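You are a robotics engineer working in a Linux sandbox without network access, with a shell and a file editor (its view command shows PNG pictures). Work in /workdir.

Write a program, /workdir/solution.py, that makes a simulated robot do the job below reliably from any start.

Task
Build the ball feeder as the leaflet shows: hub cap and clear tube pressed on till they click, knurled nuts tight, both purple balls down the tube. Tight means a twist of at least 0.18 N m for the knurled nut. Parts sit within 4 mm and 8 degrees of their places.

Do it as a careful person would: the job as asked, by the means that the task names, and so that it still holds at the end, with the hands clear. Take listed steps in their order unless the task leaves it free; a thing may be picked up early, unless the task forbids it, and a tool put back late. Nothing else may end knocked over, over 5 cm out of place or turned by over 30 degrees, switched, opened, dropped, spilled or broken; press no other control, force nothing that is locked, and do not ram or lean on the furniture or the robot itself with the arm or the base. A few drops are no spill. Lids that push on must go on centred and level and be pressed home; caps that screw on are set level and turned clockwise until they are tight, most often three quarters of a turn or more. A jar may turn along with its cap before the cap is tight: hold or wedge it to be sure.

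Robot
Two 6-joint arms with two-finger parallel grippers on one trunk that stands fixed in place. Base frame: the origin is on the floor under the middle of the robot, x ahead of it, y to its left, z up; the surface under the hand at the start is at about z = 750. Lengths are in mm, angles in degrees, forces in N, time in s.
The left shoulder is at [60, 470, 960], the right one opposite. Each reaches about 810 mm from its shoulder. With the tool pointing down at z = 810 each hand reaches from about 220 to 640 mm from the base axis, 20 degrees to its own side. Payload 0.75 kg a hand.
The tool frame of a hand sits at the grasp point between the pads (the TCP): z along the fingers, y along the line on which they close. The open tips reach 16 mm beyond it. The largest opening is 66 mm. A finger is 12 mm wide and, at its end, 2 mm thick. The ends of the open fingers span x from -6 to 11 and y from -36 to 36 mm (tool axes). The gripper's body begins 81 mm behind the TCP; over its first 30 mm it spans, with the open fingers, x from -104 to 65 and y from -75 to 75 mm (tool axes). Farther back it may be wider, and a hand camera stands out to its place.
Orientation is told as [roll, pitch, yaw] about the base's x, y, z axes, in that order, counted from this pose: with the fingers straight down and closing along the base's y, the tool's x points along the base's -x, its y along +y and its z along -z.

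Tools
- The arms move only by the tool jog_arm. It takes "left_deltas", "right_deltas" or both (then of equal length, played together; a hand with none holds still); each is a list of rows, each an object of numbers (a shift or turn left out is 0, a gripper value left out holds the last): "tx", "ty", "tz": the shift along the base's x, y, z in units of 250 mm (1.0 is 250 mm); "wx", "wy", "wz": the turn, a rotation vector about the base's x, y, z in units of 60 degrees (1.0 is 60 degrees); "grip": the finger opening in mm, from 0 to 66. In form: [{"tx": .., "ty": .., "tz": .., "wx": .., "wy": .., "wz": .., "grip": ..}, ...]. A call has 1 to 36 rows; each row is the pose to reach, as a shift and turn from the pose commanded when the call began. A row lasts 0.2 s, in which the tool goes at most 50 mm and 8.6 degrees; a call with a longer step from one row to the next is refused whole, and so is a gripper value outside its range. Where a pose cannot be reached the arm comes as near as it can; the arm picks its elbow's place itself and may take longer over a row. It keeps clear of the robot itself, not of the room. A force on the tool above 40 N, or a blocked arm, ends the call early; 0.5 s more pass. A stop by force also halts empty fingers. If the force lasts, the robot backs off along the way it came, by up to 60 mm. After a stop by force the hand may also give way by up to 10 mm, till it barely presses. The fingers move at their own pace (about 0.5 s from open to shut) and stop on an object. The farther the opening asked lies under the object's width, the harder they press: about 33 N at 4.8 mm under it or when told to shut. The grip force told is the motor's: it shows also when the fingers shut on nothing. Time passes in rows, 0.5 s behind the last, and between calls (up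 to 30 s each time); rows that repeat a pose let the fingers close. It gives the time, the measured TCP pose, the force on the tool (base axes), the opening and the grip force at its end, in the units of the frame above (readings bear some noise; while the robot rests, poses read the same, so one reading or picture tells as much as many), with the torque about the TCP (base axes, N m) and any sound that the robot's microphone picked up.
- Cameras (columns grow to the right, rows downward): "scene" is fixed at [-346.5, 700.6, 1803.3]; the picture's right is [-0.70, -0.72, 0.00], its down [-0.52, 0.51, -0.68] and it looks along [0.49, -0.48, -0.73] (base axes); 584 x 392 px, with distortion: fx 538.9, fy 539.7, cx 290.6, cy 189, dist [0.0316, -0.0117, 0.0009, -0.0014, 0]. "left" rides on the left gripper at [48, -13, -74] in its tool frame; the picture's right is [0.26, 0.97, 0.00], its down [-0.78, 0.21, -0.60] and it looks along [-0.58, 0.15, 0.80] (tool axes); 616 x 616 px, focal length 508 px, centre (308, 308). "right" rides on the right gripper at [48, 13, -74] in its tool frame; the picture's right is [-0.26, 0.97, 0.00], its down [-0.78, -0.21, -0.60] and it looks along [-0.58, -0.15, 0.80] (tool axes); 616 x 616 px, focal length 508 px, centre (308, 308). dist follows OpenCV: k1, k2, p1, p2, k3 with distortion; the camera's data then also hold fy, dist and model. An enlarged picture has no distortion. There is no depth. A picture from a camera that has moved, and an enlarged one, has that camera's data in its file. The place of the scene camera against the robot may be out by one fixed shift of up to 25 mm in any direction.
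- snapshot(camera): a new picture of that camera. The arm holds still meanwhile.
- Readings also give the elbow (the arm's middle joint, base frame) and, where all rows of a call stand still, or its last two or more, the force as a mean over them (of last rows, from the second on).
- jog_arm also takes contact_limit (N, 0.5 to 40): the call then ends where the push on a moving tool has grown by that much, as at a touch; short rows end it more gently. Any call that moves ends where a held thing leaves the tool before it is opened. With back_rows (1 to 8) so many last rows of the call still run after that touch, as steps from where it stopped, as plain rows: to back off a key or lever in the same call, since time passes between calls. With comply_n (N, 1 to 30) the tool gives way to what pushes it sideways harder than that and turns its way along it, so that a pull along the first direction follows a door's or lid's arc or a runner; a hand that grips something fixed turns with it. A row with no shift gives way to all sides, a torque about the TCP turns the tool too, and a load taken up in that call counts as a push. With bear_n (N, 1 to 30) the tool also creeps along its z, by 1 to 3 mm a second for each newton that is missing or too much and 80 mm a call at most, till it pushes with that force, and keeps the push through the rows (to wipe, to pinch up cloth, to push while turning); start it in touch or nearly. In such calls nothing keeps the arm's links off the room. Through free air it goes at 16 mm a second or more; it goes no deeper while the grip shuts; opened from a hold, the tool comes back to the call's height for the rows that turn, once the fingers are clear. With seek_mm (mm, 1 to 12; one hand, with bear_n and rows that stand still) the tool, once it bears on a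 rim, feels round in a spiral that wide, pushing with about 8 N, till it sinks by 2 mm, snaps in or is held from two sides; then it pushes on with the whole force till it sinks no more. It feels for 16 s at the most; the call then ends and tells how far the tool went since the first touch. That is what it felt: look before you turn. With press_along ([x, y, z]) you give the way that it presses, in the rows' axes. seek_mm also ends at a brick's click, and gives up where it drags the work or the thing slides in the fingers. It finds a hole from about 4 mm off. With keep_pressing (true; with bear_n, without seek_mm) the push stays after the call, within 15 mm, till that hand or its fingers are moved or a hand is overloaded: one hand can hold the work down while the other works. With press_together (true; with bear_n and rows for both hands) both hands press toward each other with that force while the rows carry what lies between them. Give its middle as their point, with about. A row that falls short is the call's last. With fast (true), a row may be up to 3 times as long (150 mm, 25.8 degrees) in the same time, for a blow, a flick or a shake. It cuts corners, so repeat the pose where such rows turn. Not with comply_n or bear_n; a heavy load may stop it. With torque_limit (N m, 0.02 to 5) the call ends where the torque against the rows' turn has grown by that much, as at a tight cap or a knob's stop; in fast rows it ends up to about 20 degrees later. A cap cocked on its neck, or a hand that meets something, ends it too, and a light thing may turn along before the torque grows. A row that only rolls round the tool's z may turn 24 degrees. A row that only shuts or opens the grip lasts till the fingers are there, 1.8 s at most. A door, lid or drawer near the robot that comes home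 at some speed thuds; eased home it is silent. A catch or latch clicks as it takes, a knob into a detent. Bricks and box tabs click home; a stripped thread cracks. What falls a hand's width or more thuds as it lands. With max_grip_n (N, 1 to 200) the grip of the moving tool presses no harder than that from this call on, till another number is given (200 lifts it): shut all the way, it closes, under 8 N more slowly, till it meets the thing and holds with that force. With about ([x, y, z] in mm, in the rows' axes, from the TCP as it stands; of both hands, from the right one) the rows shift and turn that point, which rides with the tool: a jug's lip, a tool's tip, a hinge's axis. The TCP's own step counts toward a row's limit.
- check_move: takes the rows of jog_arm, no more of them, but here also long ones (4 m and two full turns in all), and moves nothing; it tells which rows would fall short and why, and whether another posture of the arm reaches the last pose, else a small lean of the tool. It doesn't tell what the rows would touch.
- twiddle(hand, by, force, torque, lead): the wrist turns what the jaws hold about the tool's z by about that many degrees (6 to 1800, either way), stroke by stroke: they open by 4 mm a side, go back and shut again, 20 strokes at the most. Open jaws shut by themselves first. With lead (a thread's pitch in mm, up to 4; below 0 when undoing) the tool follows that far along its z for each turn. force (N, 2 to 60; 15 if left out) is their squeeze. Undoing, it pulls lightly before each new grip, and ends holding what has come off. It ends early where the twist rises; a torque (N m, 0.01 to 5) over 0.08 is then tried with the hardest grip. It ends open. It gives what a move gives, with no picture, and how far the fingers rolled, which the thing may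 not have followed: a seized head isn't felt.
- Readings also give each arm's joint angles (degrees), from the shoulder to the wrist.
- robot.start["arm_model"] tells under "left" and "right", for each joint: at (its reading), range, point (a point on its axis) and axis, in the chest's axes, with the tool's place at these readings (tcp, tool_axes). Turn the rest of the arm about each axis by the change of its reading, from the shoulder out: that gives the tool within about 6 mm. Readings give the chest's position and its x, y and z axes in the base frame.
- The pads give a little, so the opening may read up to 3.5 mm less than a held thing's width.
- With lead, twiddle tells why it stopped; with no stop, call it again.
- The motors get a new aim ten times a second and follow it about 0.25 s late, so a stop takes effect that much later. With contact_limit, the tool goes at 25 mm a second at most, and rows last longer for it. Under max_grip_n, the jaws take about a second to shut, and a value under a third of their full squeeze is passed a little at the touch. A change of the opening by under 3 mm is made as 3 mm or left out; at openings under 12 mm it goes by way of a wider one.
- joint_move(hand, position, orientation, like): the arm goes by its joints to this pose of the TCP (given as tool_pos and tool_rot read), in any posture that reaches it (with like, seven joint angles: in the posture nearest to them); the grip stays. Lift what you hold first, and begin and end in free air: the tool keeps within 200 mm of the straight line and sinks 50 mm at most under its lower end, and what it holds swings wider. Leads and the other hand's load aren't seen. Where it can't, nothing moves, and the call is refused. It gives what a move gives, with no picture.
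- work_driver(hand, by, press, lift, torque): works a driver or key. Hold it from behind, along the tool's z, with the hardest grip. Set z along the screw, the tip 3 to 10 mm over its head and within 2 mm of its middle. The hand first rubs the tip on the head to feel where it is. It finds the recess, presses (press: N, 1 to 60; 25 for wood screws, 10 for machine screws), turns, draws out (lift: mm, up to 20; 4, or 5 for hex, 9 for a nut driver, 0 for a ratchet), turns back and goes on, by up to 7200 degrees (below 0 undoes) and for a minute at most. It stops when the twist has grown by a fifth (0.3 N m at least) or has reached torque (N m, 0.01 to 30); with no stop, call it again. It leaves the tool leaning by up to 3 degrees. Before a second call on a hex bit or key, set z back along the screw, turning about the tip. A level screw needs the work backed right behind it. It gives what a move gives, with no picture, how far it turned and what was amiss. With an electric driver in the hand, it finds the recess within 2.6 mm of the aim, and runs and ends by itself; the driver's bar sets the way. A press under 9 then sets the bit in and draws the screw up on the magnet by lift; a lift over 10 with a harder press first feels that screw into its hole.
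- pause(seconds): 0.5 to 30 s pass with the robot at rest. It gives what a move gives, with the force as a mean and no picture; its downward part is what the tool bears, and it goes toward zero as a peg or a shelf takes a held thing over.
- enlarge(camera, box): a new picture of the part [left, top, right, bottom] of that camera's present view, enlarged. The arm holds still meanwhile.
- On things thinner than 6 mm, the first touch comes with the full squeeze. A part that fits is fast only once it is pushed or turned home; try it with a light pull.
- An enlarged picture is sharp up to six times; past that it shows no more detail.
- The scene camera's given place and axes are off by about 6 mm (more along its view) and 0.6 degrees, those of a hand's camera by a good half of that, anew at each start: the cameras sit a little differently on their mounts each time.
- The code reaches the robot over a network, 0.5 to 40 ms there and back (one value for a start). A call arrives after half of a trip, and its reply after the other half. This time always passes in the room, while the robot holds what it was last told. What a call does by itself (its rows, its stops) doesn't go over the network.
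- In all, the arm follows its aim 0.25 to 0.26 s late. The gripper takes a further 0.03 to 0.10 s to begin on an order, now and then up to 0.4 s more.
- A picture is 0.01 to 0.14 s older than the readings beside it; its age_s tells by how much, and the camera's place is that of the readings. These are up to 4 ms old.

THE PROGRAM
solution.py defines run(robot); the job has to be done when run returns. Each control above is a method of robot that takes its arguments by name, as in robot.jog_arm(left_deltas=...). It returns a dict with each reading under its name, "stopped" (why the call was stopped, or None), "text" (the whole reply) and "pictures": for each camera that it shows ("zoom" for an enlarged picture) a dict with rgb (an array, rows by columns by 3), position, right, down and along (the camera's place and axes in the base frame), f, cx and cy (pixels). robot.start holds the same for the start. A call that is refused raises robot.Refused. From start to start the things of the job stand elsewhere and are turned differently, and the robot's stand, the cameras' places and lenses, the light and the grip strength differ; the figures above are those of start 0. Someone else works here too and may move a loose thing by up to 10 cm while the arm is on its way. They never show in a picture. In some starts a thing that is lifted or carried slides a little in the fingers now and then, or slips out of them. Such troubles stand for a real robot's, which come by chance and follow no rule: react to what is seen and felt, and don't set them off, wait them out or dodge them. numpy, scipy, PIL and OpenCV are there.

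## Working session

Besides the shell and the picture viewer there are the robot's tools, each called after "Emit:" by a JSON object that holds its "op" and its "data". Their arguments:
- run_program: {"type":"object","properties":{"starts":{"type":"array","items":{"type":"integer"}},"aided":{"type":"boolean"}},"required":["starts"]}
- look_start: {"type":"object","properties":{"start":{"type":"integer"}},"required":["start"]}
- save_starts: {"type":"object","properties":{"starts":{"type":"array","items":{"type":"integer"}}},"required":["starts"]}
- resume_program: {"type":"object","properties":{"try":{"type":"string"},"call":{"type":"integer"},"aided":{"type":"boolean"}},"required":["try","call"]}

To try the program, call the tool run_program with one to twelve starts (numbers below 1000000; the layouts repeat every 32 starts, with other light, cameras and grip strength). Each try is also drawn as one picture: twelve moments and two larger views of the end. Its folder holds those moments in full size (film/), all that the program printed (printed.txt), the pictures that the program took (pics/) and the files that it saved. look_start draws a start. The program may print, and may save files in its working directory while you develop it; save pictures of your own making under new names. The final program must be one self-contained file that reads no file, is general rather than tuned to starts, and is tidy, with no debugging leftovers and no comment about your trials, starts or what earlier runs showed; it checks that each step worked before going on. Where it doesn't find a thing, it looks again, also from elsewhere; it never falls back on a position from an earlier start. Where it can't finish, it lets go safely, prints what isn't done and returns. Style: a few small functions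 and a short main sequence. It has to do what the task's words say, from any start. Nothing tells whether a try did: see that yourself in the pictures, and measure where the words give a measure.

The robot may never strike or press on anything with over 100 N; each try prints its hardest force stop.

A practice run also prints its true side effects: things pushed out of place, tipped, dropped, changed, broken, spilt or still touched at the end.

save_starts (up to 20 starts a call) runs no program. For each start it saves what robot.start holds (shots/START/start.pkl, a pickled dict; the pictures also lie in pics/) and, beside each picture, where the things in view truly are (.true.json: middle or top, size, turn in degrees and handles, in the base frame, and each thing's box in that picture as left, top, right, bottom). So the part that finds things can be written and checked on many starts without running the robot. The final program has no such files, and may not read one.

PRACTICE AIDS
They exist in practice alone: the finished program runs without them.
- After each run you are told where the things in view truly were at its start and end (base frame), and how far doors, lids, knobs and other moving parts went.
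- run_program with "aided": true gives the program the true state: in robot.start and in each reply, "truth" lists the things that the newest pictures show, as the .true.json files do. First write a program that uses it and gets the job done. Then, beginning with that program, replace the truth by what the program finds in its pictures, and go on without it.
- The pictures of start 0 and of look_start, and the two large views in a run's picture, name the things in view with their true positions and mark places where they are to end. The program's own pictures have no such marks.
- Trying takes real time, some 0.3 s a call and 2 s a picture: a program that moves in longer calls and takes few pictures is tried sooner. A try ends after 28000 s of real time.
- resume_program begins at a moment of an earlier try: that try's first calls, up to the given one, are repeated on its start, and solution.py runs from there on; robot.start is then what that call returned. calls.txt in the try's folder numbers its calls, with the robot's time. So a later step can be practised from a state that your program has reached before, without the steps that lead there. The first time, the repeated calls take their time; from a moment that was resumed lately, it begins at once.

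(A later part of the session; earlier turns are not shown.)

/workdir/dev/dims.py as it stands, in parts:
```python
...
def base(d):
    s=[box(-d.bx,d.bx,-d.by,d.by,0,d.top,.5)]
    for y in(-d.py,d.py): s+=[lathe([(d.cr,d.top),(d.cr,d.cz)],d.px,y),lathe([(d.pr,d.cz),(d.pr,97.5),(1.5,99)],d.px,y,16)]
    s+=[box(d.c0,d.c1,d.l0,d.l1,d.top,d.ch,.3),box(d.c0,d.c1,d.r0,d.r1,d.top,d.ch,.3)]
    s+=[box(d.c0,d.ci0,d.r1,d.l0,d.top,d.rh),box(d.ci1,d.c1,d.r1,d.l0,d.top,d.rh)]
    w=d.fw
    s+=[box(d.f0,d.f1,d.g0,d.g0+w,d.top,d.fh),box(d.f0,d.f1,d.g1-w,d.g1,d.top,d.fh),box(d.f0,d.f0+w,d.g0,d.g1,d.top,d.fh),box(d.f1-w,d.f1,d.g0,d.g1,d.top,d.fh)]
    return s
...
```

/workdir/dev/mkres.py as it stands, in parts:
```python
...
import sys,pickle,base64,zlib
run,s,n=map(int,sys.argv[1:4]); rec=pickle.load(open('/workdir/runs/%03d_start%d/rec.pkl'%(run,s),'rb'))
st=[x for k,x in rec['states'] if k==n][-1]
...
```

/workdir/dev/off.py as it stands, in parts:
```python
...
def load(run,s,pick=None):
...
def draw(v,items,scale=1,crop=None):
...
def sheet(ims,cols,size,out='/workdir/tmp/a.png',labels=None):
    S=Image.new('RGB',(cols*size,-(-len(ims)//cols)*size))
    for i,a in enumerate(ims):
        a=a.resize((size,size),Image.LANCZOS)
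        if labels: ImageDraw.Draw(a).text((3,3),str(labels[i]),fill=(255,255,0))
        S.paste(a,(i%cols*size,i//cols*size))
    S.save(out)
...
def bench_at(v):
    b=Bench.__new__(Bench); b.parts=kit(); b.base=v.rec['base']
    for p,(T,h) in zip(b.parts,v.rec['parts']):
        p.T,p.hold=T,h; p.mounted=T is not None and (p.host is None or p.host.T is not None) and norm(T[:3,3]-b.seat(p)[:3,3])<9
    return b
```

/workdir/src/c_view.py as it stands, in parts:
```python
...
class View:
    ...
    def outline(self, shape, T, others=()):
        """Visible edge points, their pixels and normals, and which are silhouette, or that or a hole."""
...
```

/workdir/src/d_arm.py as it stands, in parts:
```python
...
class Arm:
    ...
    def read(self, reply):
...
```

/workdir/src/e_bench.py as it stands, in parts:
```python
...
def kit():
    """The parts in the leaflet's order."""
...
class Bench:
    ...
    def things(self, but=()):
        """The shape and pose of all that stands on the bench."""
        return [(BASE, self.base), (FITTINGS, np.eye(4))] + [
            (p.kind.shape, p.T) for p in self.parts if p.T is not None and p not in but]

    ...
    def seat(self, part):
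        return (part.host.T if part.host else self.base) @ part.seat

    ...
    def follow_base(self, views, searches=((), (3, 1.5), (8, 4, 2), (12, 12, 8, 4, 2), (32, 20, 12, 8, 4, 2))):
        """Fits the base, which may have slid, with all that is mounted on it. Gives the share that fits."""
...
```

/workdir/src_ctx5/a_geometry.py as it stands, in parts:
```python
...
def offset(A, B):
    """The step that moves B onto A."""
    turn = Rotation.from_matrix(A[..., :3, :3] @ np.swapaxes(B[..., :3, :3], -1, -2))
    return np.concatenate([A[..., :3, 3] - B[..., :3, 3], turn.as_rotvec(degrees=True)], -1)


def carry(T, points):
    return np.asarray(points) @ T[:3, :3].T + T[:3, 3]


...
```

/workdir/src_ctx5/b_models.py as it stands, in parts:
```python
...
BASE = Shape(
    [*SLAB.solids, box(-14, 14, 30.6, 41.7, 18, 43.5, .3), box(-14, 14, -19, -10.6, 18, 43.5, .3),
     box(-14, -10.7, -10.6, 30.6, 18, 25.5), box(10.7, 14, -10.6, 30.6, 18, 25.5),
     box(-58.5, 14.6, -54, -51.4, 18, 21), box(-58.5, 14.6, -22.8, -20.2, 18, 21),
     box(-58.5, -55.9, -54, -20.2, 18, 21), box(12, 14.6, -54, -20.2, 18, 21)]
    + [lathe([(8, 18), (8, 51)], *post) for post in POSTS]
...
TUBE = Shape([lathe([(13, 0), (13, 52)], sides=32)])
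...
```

```bash
cd /workdir; export OMP_NUM_THREADS=1; cat > dev/t16.py <<'E'
exec(open('/workdir/dev/off.py').read())
def say(*a): pass
K=kit(); out={}
for s in map(int,sys.argv[2:]):
    def pick(k,r):
        if r.get('held') is None: return False
        T=r['tool']@r['parts'][r['held']][1]; return norm(T[:2,3]-r['base'][:2,3])<85 and T[2,3]>15
    rec,V=load(int(sys.argv[1]),s,pick); cnt={}
    for v in V:
        h=v.rec['held']; cnt[h]=cnt.get(h,0)+1
        if cnt[h]>3: continue
        b=bench_at(v); b.parts[h].T=None; b.parts[h].mounted=False
        v.fingers.append((K[h].kind.shape,inv(v.T)@v.rec['tool']@v.rec['parts'][h][1]))
        n=len(v.outline(BASE,b.base,b.things()[1:])[0]); T,met=b.follow_base([v],[()])
        out.setdefault(K[h].name,[]).append('%d:%d/%.2f/%.1f'%(s,n,met,norm(offset(T,b.base)[:2])))
for k in out: print(k,' '.join(out[k]))
E
python3 dev/t16.py 18 1 6 10 12 14
```

```text
servo 1:244/0.97/0.2 1:276/1.00/0.2 1:270/0.98/0.2 6:791/0.88/0.3 6:826/0.88/0.1 10:296/0.83/0.5 10:334/0.90/0.2 10:305/0.94/0.2 12:228/0.86/0.3 12:267/0.83/0.5 12:250/0.86/0.4 14:415/0.91/0.4 14:421/0.91/0.2
chute 1:509/0.89/0.3 1:522/0.84/0.1 1:499/0.87/0.2 6:488/0.90/0.4 6:418/0.89/0.2 6:418/0.87/0.1 10:134/0.88/0.3 10:125/0.86/0.1 12:185/0.86/0.2 12:206/0.85/0.4 12:215/0.86/0.3 14:130/0.97/0.2 14:80/0.98/0.2 14:149/0.97/0.1
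shelf 1:42/0.98/0.5 1:54/0.98/0.1 1:55/0.98/0.4 6:167/0.89/0.7 6:175/0.82/0.2 10:149/0.79/0.5 10:149/0.83/0.1 12:44/0.98/0.3 12:50/0.98/0.2 12:49/0.98/0.1 14:222/0.86/0.4 14:225/0.87/0.2 14:220/0.87/0.0
wheel 1:0/0.92/0.0 1:6/0.94/0.1 6:0/0.00/0.0 6:0/0.00/0.0 6:0/0.00/0.0 10:0/0.00/0.0 10:0/0.00/0.0 10:0/0.00/0.0 12:22/0.86/0.3 12:14/0.96/0.3 14:4/0.00/0.0 14:0/0.00/0.0 14:0/0.00/0.0
cap 1:224/0.77/0.1 1:212/0.76/0.0 6:178/0.87/0.1 6:157/0.86/0.4 10:34/0.77/1.1 10:43/0.79/0.4 12:184/0.91/0.0 12:143/0.92/0.1 12:141/0.89/0.0
bridge 1:20/0.72/0.9 1:20/0.78/0.1 6:2/0.75/0.5 6:23/0.66/0.0 10:15/0.72/1.0 10:33/0.79/0.3 12:78/0.89/0.2 12:55/0.89/0.1
nut 1:196/0.80/0.3 1:174/0.80/0.2 1:240/0.56/0.3 1:402/0.72/0.3 1:421/0.68/0.3 6:64/0.74/0.4 6:55/0.71/0.4 6:59/0.72/0.4 6:46/0.71/0.6 6:500/0.53/0.7 6:43/0.70/0.6 10:10/0.53/1.0 10:491/0.83/0.5 10:423/0.68/0.4 10:60/0.50/0.6 10:521/0.75/0.6 10:423/0.61/0.7 12:107/0.88/0.1 12:103/0.93/0.3 12:103/0.91/0.1 12:149/0.69/1.0 12:408/0.76/0.5 12:459/0.63/0.3
tube 1:15/0.67/4.0 1:15/0.78/2.0 1:15/0.62/1.9 6:62/0.65/0.7 6:417/0.55/0.8 6:457/0.71/0.8 10:100/0.59/1.3 10:349/0.56/1.8 10:389/0.83/0.4
ball 1:14/0.59/1.3 1:14/0.80/1.1 1:14/0.51/0.2 1:14/0.79/0.7 1:14/0.50/0.1 10:8/0.73/0.7 10:12/0.72/0.1 10:8/0.70/0.2 10:339/0.75/0.9 10:438/0.77/0.8
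```

```bash
cd /workdir; export OMP_NUM_THREADS=1; grep -a -B1 SLID runs/018_start*/log.txt | grep -av "^--" | sed 's/runs.018_//; s/.log.txt//' | cut -c1-110; awk '$1>=452 && $1<=523' runs/018_start12/log.txt | grep -av "look\|line_up\|lower" | cut -c1-140 | sed 's/^ *\([0-9]*\) *[0-9.]* */\1 /' | head -30; grep -a -B7 -m1 "grip missed" runs/018_start1/log.txt | cut -c1-130
```

```text
start1- 410  552.2    hold 0.77 [ 0.05 -0.09 -0.2   0.   -0.11 -0.  ] gap 16.6
start1: 410  552.2    SLID 0.85 [  1.47  -0.02  -2.37   0.   -10.33  -0.  ]
start12- 478  805.0    hold 0.70 [ 0.19  0.02  0.42  0.   -0.06  0.  ] gap 24.6
start12: 478  805.0    SLID 0.76 [ -2.77  -0.04   3.3    0.   -15.54   0.  ]
start12- 537  887.9    hold 0.30 [ 0.1   0.01  0.   -0.   -0.03 -0.  ] gap 25.4
start12: 537  887.9    SLID 0.51 [ -0.8   -0.01  -0.6    0.   -25.24   0.  ]
start14-  49   94.8    hold 0.45 [ 0.18 -0.18  0.43 -0.04 -0.16 -0.09] gap 19.1
start14:  49   94.8    SLID 0.64 [-1.11 -0.02  6.77  0.15  2.42 -0.11]
start14- 339  495.7    hold 0.34 [-0.17  0.08  1.26 -0.03 -1.5  -0.  ] gap 17.6
start14: 339  495.7    SLID 0.60 [-0.19 -0.15  4.43  0.05  0.55  0.01]
start6- 334  483.4    hold 0.79 [-0.01 -0.05  0.2   0.    0.55 -0.  ] gap 16.6
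start6: 334  483.4    SLID 0.86 [-0.26 -0.1   0.62  0.01  2.39 -0.  ]
start6- 395  572.0    hold 0.65 [ 0.35  0.05  0.15 -0.01  1.57  0.01] gap 24.5
start6: 395  572.0    SLID 0.72 [ 0.67  0.01 -1.24  0.01  4.87 -0.01]
452 base [-0.39  0.29 -0.19] at [26.75 44.13 -0.  ] met 0.25
452 base [-5.35  2.46 -4.71] at [21.79 46.3  -4.52] met 0.64
452 base [-5.38  2.35 -4.75] at [21.76 46.19 -4.56] met 0.64
452 base [-5.38  2.35 -4.75] at [21.76 46.19 -4.56] met 0.64
452 base [-5.38  2.35 -4.75] at [21.76 46.19 -4.56] met 0.64
452 review 0.78 met 0.81 [ 0.22  0.47 -5.62  0.5  -0.18  0.07]
452 ===== nut
457 search nut 0.78 [-167.4 -110.2   -0.8] 4 |
457 plan nut cost 2.4 [('right', 0, 'tilts', [6, 5], array([ 49., -18.,  90.]))]
459 track 0.76 [ 0.25  0.08  0.04 -0.01 -0.04  0.2 ]
461 track 0.80 [-0.07  0.01  0.1  -0.07 -0.09  0.09]
467 closed 24.6 32.5 moved [-0.39 -0.47 -0.26  0.4  -0.09 -0.01]
470 hold 0.70 [ 0.15 -0.    0.38 -0.   -0.13 -0.  ] gap 24.6
470 base [-0.56  0.8   0.49] at [21.24 47.1  -4.03] met 0.69
474 base [0.14 0.37 0.09] at [21.93 46.67 -4.44] met 0.67
474 base [0.14 0.37 0.09] at [21.93 46.67 -4.44] met 0.67
474 base [0.14 0.37 0.09] at [21.93 46.67 -4.44] met 0.67
474 base [0.14 0.37 0.09] at [21.93 46.67 -4.44] met 0.67
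474 base [0.14 0.37 0.09] at [21.93 46.67 -4.44] met 0.67
476 hold 0.74 [ 0.25 -0.01  0.35 -0.   -0.09 -0.  ] gap 24.6
476 base [-0.61  0.2   0.16] at [21.32 46.87 -4.28] met 0.67
478 hold 0.70 [ 0.19  0.02  0.42  0.   -0.06  0.  ] gap 24.6
478 SLID 0.76 [ -2.77  -0.04   3.3    0.   -15.54   0.  ]
483 left 4.9 [ 0.1  0.  10.8]
483 RIM, drift [1.07 0.54 0.  ]
487 hold 0.78 [ 0.14 -0.03 -0.08  0.01 -0.41  0.01] gap 24.2
490 left 5.0 [-1.8 -3.  11.8]
490 RIM, drift [1.22 0.36 0.  ]
494 hold 0.75 [ 0.09 -0.01 -0.02  0.01 -0.22  0.  ] gap 24.2
502 left 1.1 [0.5 0.8 8.3]
 369  487.0 plan cap cost 1.0 [('right', 0, 'tilts', [0, 0], array([ 0.,  1., 87.]))]
 371  491.2    look [-0.2  -0.19  0.22 -0.    0.04  0.01]
 371  491.2    track 0.90 [ 0.21 -0.01  0.01 -0.03 -0.1   0.32]
 373  492.9    look [ 0.09 -0.03  0.56 -0.02  0.04 -0.01]
 373  492.9    track 0.51 [-0.   -0.02  0.01 -0.02 -0.08  0.29]
 375  496.1    line_up 1.00 [0.84 0.55 0.16] [-0.1  -0.06 -0.06]
 376  497.2    closed 0.0 25.4 moved [ 0.48  0.18  0.89 -0.01 -0.09 -0.22]
 378  501.1 TROUBLE the grip missed the cap
```

```bash
cd /workdir; export OMP_NUM_THREADS=1; cat > dev/tr.py <<'E'
# usage: tr.py run start name from to : truth changes of a thing
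import sys,pickle
run,s,key,a,b=int(sys.argv[1]),int(sys.argv[2]),sys.argv[3],int(sys.argv[4]),int(sys.argv[5])
rec=pickle.load(open('/workdir/runs/%03d_start%d/rec.pkl'%(run,s),'rb')); last=None; o=[]
for n,name,kw,r in rec['calls']:
    if a<=n<=b and 'truth' in r:
        t=[(*map(int,t['centre']),'t%d'%t['tilt']) for t in r['truth'] if key in t['name']]
        if t!=last: o.append('%d%s:%s'%(n,name[0],str(t).replace(' ','').replace("'",'')[1:-1]))
        last=t
print(' '.join(o))
E
python3 dev/tr.py 18 1 cap 369 412; python3 dev/tr.py 18 12 nut 467 482 ;python3 dev/tr.py 18 12 nut 533 538;  python3 dev/tr.py 18 14 servo 42 52; python3 dev/tr.py 18 6 cap 328 336; python3 dev/tr.py 18 6 nut 390 397
```

```text
369s:(324,-13,764,t0) 372j:(371,25,764,t0) 405j:(371,24,765,t0) 406j:(374,29,817,t1) 407j:(443,-89,887,t1) 409j:(440,-91,871,t2) 411j:(439,-88,862,t9) 412j:(439,-88,860,t9)
467j:(222,-153,764,t0),(449,66,848,t0) 468j:(224,-147,811,t0),(449,66,848,t0) 469j:(439,-58,885,t4),(449,66,848,t0) 471j:(408,-47,950,t2),(449,66,848,t0) 473j:(359,-12,950,t7),(449,66,848,t0) 475j:(438,-60,893,t4),(449,66,848,t0) 476s:(438,-61,893,t4),(449,66,848,t0) 477j:(438,-58,877,t4),(449,66,848,t0) 479j:(440,-56,873,t16),(449,66,848,t0) 480j:(438,-55,872,t17),(449,66,848,t0) 481j:(438,-56,872,t17),(449,66,848,t0) 482j:(440,-57,864,t17),(449,66,848,t0)
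533j:(438,-46,850,t41),(449,66,848,t0) 535j:(441,-44,896,t41),(449,66,848,t0) 536j:(438,-62,898,t41),(449,66,848,t0) 538j:(409,-48,960,t46),(449,66,848,t0)
42j:(370,130,795,t0) 46j:(371,129,795,t0) 47j:(371,129,838,t0) 48j:(390,18,860,t3) 50j:(389,20,848,t1) 52j:(391,19,847,t0)
328j:(357,1,760,t35) 329j:(357,0,760,t34) 330j:(360,6,809,t35) 331j:(542,-40,883,t3) 333j:(538,-41,869,t1) 335j:(540,-40,863,t2) 336j:(538,-40,853,t2)
390j:(503,68,764,t0),(366,-68,764,t0) 392j:(504,68,764,t0),(366,-68,764,t0) 393j:(505,68,806,t0),(366,-68,764,t0) 394j:(572,20,888,t3),(366,-68,764,t0) 396j:(574,23,876,t2),(366,-68,764,t0)
```

```bash
cd /workdir; export OMP_NUM_THREADS=1; grep -a " review " runs/018_start*/log.txt | sed 's/runs.018_start//; s/.log.txt: */ /' | awk '{$3="";$4="";$6=""; print}' | tr -s ' ' | cut -c1-70 | paste - - | column -t -s$'\t' | head -30; python3 - <<'E'
exec(open('/workdir/dev/off.py').read())
ims=[]
rec,V=load(18,6,lambda k,r:980<=r['n']<=1000); print([v.rec['n'] for v in V])
for v in V[-5:]:
    b=bench_at(v); T=b.base@b.parts[5].seat@b.parts[8].seat
    ims.append(draw(v,[(TUBE,T)],2,(carry(T,(0,0,20)),110)))
sheet(ims,5,300)
E
```

```text
[984, 999]bash: column: command not found
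```

View /workdir/tmp/a.png

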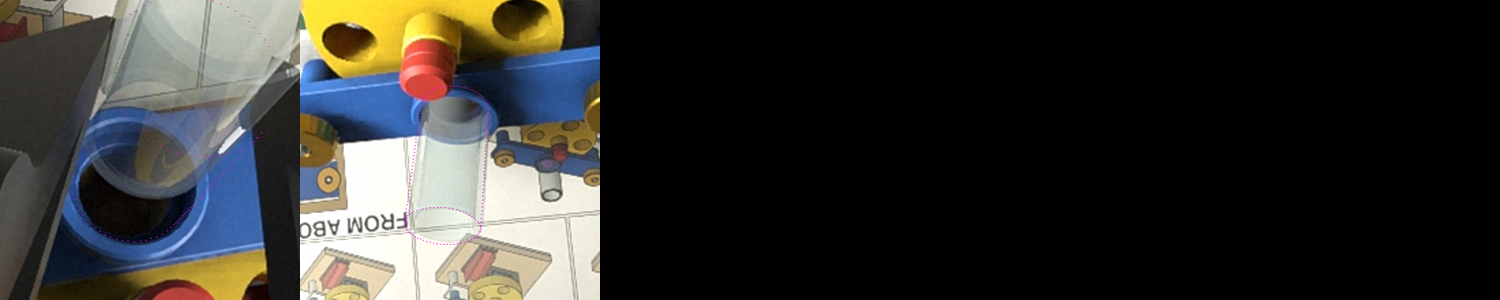

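```bash
cd /workdir && wc -l src/*.py && cat src/a_geometry.py src/b_models.py
```

```text
  168 src/a_geometry.py
  110 src/b_models.py
  243 src/c_view.py
  140 src/cc_find.py
  242 src/d_arm.py
  244 src/e_bench.py
  125 src/f_plan.py
  199 src/g_handle.py
  111 src/h_mount.py
  115 src/i_nut.py
   92 src/j_main.py
 1789 total
"""Builds the ball feeder as its leaflet shows.

Lengths are in mm, angles in degrees. Poses are 4x4 matrices in the bench frame: its origin is
on the mat under the middle of the feeder's base, and its axes run along the mat's grid.
The hand cameras calibrate each arm on that grid and find the parts by colour and outline.
"""
from copy import copy
from itertools import product

import cv2
import numpy as np
from numpy.linalg import inv, norm
from scipy.optimize import least_squares
from scipy.spatial import ConvexHull
from scipy.spatial.transform import Rotation

cv2.setNumThreads(1)


class Trouble(Exception):
    """A step did not work out."""


class Resisted(Trouble):
    """A turn met its torque limit."""


# ---------------------------------------------------------------- poses and solids

def pose(shift=(0, 0, 0), turn=(0, 0, 0)):
    T = np.eye(4)
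    T[:3, :3] = Rotation.from_rotvec(turn, degrees=True).as_matrix()
    T[:3, 3] = shift
    return T


def spin(angle):
    return pose(turn=(0, 0, angle))


def above(T, height):
    return pose((0, 0, height)) @ T


def moved(T, step):
    """T shifted by step[:3] and turned about its own origin by step[3:]."""
    U = pose(T[:3, 3] + step[:3], step[3:])
    U[:3, :3] = U[:3, :3] @ T[:3, :3]
    return U


def offset(A, B):
    """The step that moves B onto A."""
    turn = Rotation.from_matrix(A[..., :3, :3] @ np.swapaxes(B[..., :3, :3], -1, -2))
    return np.concatenate([A[..., :3, 3] - B[..., :3, 3], turn.as_rotvec(degrees=True)], -1)


def carry(T, points):
    return np.asarray(points) @ T[:3, :3].T + T[:3, 3]


def unit(v):
    return v / norm(v, axis=-1, keepdims=True)


def dot(a, b):
    return (a * b).sum(-1)


def lean(T):
    """The angle between the z axis of T and the vertical."""
    return np.degrees(np.arccos(np.clip(T[..., 2, 2], -1, 1)))


class Solid:
    """A convex solid. Each row of edges is a point, its tangent and the two faces' normals."""

    def __init__(self, corners, pitch=1.5):
        corners = np.array(corners, float)
        hull = ConvexHull(corners)
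        faces, edges = hull.equations, []
        for i, (triangle, neighbours) in enumerate(zip(hull.simplices, hull.neighbors)):
            for k, j in enumerate(neighbours):
                if j > i and faces[i, :3] @ faces[j, :3] < .9999:
                    a, b = corners[np.delete(triangle, k)]
                    n = int(norm(b - a) / pitch) + 1
                    frame = np.r_[unit(b - a), faces[i, :3], faces[j, :3]]
                    edges += [np.r_[a + (b - a) * (m + .5) / n, frame] for m in range(n)]
        self.corners, self.edges = corners[hull.vertices], np.array(edges)
        self.faces = np.unique(faces.round(5), axis=0)
        self.triangles = corners[hull.simplices]
        self.low, self.high = corners.min(0), corners.max(0)


def box(x0, x1, y0, y1, z0, z1, bevel=0, pitch=1.5):
    low, high = np.array([x0, y0, z0]), np.array([x1, y1, z1])
    return Solid([np.where(side, high, low) - (2 * side - 1) * bevel * (1 - axis)
                  for side in map(np.array, np.ndindex(2, 2, 2)) for axis in np.eye(3)], pitch)


def lathe(profile, x=0, y=0, sides=24):
    angles = np.arange(sides) * 2 * np.pi / sides
    return Solid([(x + r * np.cos(a), y + r * np.sin(a), z) for r, z in profile for a in angles])


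def hole(radius, z, x=0, y=0):
    """The edge points of a round hole in an upward face."""
    a = np.linspace(0, 2 * np.pi, max(16, int(radius * 4)), endpoint=False)
    c, s, o = np.cos(a), np.sin(a), 0 * a
    return np.c_[x + radius * c, y + radius * s, z + o, -s, c, o, o, o, o + 1, o, o, o + 1]


class Shape:
    """A few solids and holes in the frame of one thing."""

    def __init__(self, solids, holes=()):
        self.solids = solids
        self.edges = np.vstack([s.edges for s in solids] + list(holes))
        self.is_hole = np.arange(len(self.edges)) >= sum(len(s.edges) for s in solids)
        self.corners = np.vstack([s.corners for s in solids])
        self.low, self.high = self.corners.min(0), self.corners.max(0)
        self.middle, self.radius = (self.low + self.high) / 2, norm(self.high - self.low) / 2

    def hides(self, eye, points, swell=-.15):
        """Which of the points lie behind the shape as seen from the eye."""
        hidden = np.zeros(len(points), bool)
        for solid in self.solids:
            normals, levels = solid.faces[:, :3], solid.faces[:, 3] - swell
            a, b = normals @ eye + levels, points @ normals.T + levels
            near = np.flatnonzero(~(b[:, a > 0] > 0).any(1))
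            b = b[near]
            t = a / np.where(a == b, 1e-9, a - b)
            enter = np.where(a > 0, t, 0).max(1)
            leave = np.where((a <= 0) & (b > 0), t, 1).min(1)
            hidden[near[enter < leave]] = True
        return hidden

    def outline(self, eye):
        """The edges that the eye sees: points, tangents, the silhouette's normals, and hole flags."""
        points, tangents, first, second = np.split(self.edges, 4, axis=1)
        sight = eye - points
        a, b = dot(sight, first) > 0, dot(sight, second) > 0
        crease = a & b & ((dot(first, second) < .5) | self.is_hole)
        keep = np.flatnonzero((a != b) | crease)
        keep = keep[~self.hides(eye, points[keep])]
        out = unit(np.cross(sight[keep], tangents[keep]))
        out *= (np.sign(dot(out, (first + second)[keep])) * (a != b)[keep])[:, None]
        return points[keep], tangents[keep], out, self.is_hole[keep]

    def distance(self, points, reach=30.):
        """How near the nearest point comes to the shape; reach if none comes that near."""
        points = points[((points > self.low - reach) & (points < self.high + reach)).all(1)]
        for solid in self.solids:
            near = points[((points > solid.low - reach) & (points < solid.high + reach)).all(1)]
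            if len(near):
                reach = min(reach, (near @ solid.faces[:, :3].T + solid.faces[:, 3]).max(1).min())
        return reach

    def skin(self, pitch):
        """Points spread over the whole surface."""
        points = []
        for a, b, c in np.vstack([s.triangles for s in self.solids]):
            n = int(max(norm(b - a), norm(c - a), norm(c - b)) / pitch * 1.5) + 1
            i, j = np.tril_indices(n + 1)
            points.append(a + np.outer(i - j, b - a) / n + np.outer(j, c - a) / n)
        points = np.vstack([self.corners] + points)
        return points[np.unique(np.floor(points / pitch), axis=0, return_index=True)[1]]


# ---------------------------------------------------------------- the kit and the gripper

POSTS = [(32, 62), (32, -62)]
MAT = np.array([(-175, -340), (75, 340)])
TABLE_LEVEL = -7
GRID = 20

SLAB = Shape([box(-62, 62, -80, 80, 0, 18, .5)])
BASE = Shape(
    [*SLAB.solids, box(-14, 14, 30.6, 41.7, 18, 43.5, .3), box(-14, 14, -19, -10.6, 18, 43.5, .3),
     box(-14, -10.7, -10.6, 30.6, 18, 25.5), box(10.7, 14, -10.6, 30.6, 18, 25.5),
     box(-58.5, 14.6, -54, -51.4, 18, 21), box(-58.5, 14.6, -22.8, -20.2, 18, 21),
     box(-58.5, -55.9, -54, -20.2, 18, 21), box(12, 14.6, -54, -20.2, 18, 21)]
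    + [lathe([(8, 18), (8, 51)], *post) for post in POSTS]
    + [lathe([(3, 51), (3, 97.8), (1.8, 99)], *post, 16) for post in POSTS])
SERVO = Shape([box(-20, 20, -10, 10, 0, 36, 1), box(-27, 27, -9, 9, 26, 28.5, .2),
               lathe([(9, 36), (9, 39)], 10), box(5.5, 14.5, -4.5, 4.5, 39, 55, .4),
               lathe([(2.5, 55), (2.5, 74.8), (1.3, 76)], 10, 0, 16),
               box(-17, -11, -4, 4, 36, 37.4)])
CHUTE = Shape([Solid([(x, y, z) for x in xs for y, z in ((-33, 0), (33, 0), (-33, a), (33, b))])
               for xs, a, b in (((-13.5, -10.7), 16, 28), ((10.7, 13.5), 16, 28),
                                ((-10.7, 10.7), 5, 18.7))])
SHELF = Shape([box(-72, 72, -20, 20, 0, 5, .3)], [hole(3.6, 5, x) for x in (-62, 62)])
WHEEL = Shape([lathe([(46, 0), (46, 18)], sides=64), lathe([(9.5, 18), (9.5, 29.2), (8.7, 30)])],
              [hole(3, 30)] + [hole(10.5, 18, *c) for c in ((32, 0), (0, 32), (-32, 0), (0, -32))])
CAP = Shape([lathe([(9, 0), (9, 12), (7, 14)])])
BRIDGE = Shape([box(-72, 72, -17, 17, 20.5, 27.5, .3),
                lathe([(16.5, 27.5), (16.5, 34.3), (15.8, 35)], sides=32)]
               + [lathe([(8, 0), (8, 20.5)], x) for x in (-62, 62)],
               [hole(13.5, 35), hole(3.55, 27.5, -62), hole(3.55, 27.5, 62)])
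NUT = Shape([lathe([(13, 5), (13, 13.2), (12.2, 14)], sides=32), lathe([(5.4, 0), (5.4, 5)])],
            [hole(3.3, 14)])
TUBE = Shape([lathe([(13, 0), (13, 52)], sides=32)])
BALL = Shape([lathe([(9.5 * np.sin(a), 9.5 - 9.5 * np.cos(a)) for a in np.linspace(.1, 3.04, 11)])])
# What is fixed to the work board (the ball tray, the shelf's two rests) and the leaflet behind it.
FITTINGS = Shape([box(-130, -94, 208, 297, 0, 8, pitch=99)]
                 + [box(10, 60, y - 4, y + 4, 0, 8, pitch=99) for y in (-255, -185)]
                 + [Solid([(x, y, z) for y in (-245, 185)
                           for x, z in ((82, -7), (278, 262), (330, -7))], 99)])

FINGERS_DOWN = np.diag([-1., 1, -1, 1])
PAD = np.array([3.3, 0, 12])
FINGER_TIP = [(-1.65, 0, 16.1), (8.33, 0, 16.1), (-1.65, 1.9, 16.1), (8.33, 1.9, 16.1),
              (-17.2, 4.25, -28), (19, 4.25, -28), (-20, 21.3, -28), (17.1, 21.3, -28)]
FINGER_ROOT = FINGER_TIP[4:] + [(x, y, z) for x in (-28, 28) for y in (6, 28) for z in (-46, -74)]


def finger(side, corners):
    return Solid(np.array(corners) * (1, side, 1), 1.)


FINGERS = {side: Shape([finger(side, FINGER_TIP), finger(side, FINGER_ROOT)]) for side in (-1, 1)}
FINGER_SKIN = {side: shape.skin(3) for side, shape in FINGERS.items()}
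PALM = Shape([box(*size, pitch=99) for size in (
    (-22, 30, -75, 75, -101, -74), (30, 66, -25, 25, -96, -71), (-112, -20, -25, 25, -140, -96),
    (-40, 40, -40, 40, -240, -101))])
PALM_SKIN = PALM.skin(9)
HAND_POINTS = np.vstack([PALM.corners] + [(FINGERS[1].skin(18) + (0, 33, 0)) * (1, k, 1) for k in (-1, 1)])


def hand_skin(gap):
    """Points on the gripper's fingers, in the tool frame."""
    return np.vstack([FINGER_SKIN[side] + (0, side * gap / 2, 0) for side in (-1, 1)])



def spins(step):
    return np.array([spin(angle) for angle in range(0, 360, step)])


class Kind:
    """One sort of part: its looks, the turns that leave it alike, its ways to lie and to be gripped.

    A grip is a point for the pads, the yaws of the closing line in the part's frame, and a width.
    """

    def __init__(self, name, shape, colour, symmetry, grips, rolls=(0,), marks=(), stands=()):
        self.name, self.shape, self.colour, self.symmetry = name, shape, colour, symmetry
        self.skin, self.round, self.marks = shape.skin(4), len(symmetry) > 4, marks
        self.postures = [pose(turn=(roll, 0, 0)) for roll in rolls]
        self.chances = [1] + [.93] * (len(rolls) - 1)
        self.stands = [np.eye(4)] + [pose(turn=(roll, 0, 0)) for roll in stands]
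        grips = [(pose(point) @ hand_pose(yaw, tilt) @ pose(-PAD), width, cost)
                 for point, yaws, width, cost in grips for yaw in yaws for tilt in range(-180, 180, 5)]
        self.grips, self.widths, self.grip_costs = map(np.array, zip(*grips))


def hand_pose(yaw, tilt=0):
    """Fingers down, the camera looking toward yaw; a tilt points the fingers that way too."""
    return spin(yaw) @ pose(turn=(0, -tilt, 0)) @ FINGERS_DOWN


ROUND = spins(10)
END_FOR_END = pose((0, 0, 52), (180, 0, 0))
KINDS = {kind.name: kind for kind in [
    Kind("wheel", WHEEL, "yellow", spins(90), [((0, 0, 26), range(0, 90, 10), 19, 0)]),
    Kind("servo", SERVO, "black", spins(360),
         [((x, 0, 29), (0, 180), 20, 0) for x in (0, 8)] + [((10, 0, 48), (0, 90, 180, 270), 9, 1)],
         (0, 90, -90), [("white", (-14, 0, 37.4)), ("brass", (10, 0, 50))]),
    Kind("chute", CHUTE, "red", spins(360), [((0, y, 13), (90, 270), 27, -y / 20) for y in (0, -12)]),
    Kind("shelf", SHELF, "white", spins(180),
         [((x, 0, 2.5), (0,), 40, abs(x) / 40) for x in (-50, -20, 0, 20, 50)]),
    Kind("bridge", BRIDGE, "blue", spins(180),
         [((x, 0, 25.5), (0,), 34, abs(x) / 40) for x in (-45, -25, 0, 25, 45)]),
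    Kind("cap", CAP, "red", ROUND, [((0, 0, 9), (0,), 18, 0)], (0, 40, 90, 180)),
    Kind("nut", NUT, "brass", ROUND, [((0, 0, 10), (0,), 26, 0)]),
    Kind("ball", BALL, "purple", ROUND, [((0, 0, 9.5), (0,), 19, 0)]),
    Kind("tube", TUBE, "haze", np.r_[ROUND, END_FOR_END @ ROUND],
         [((0, 0, z), (0,), 26, 0) for z in (30, 40)], (90, 0), stands=(90,))]}
```

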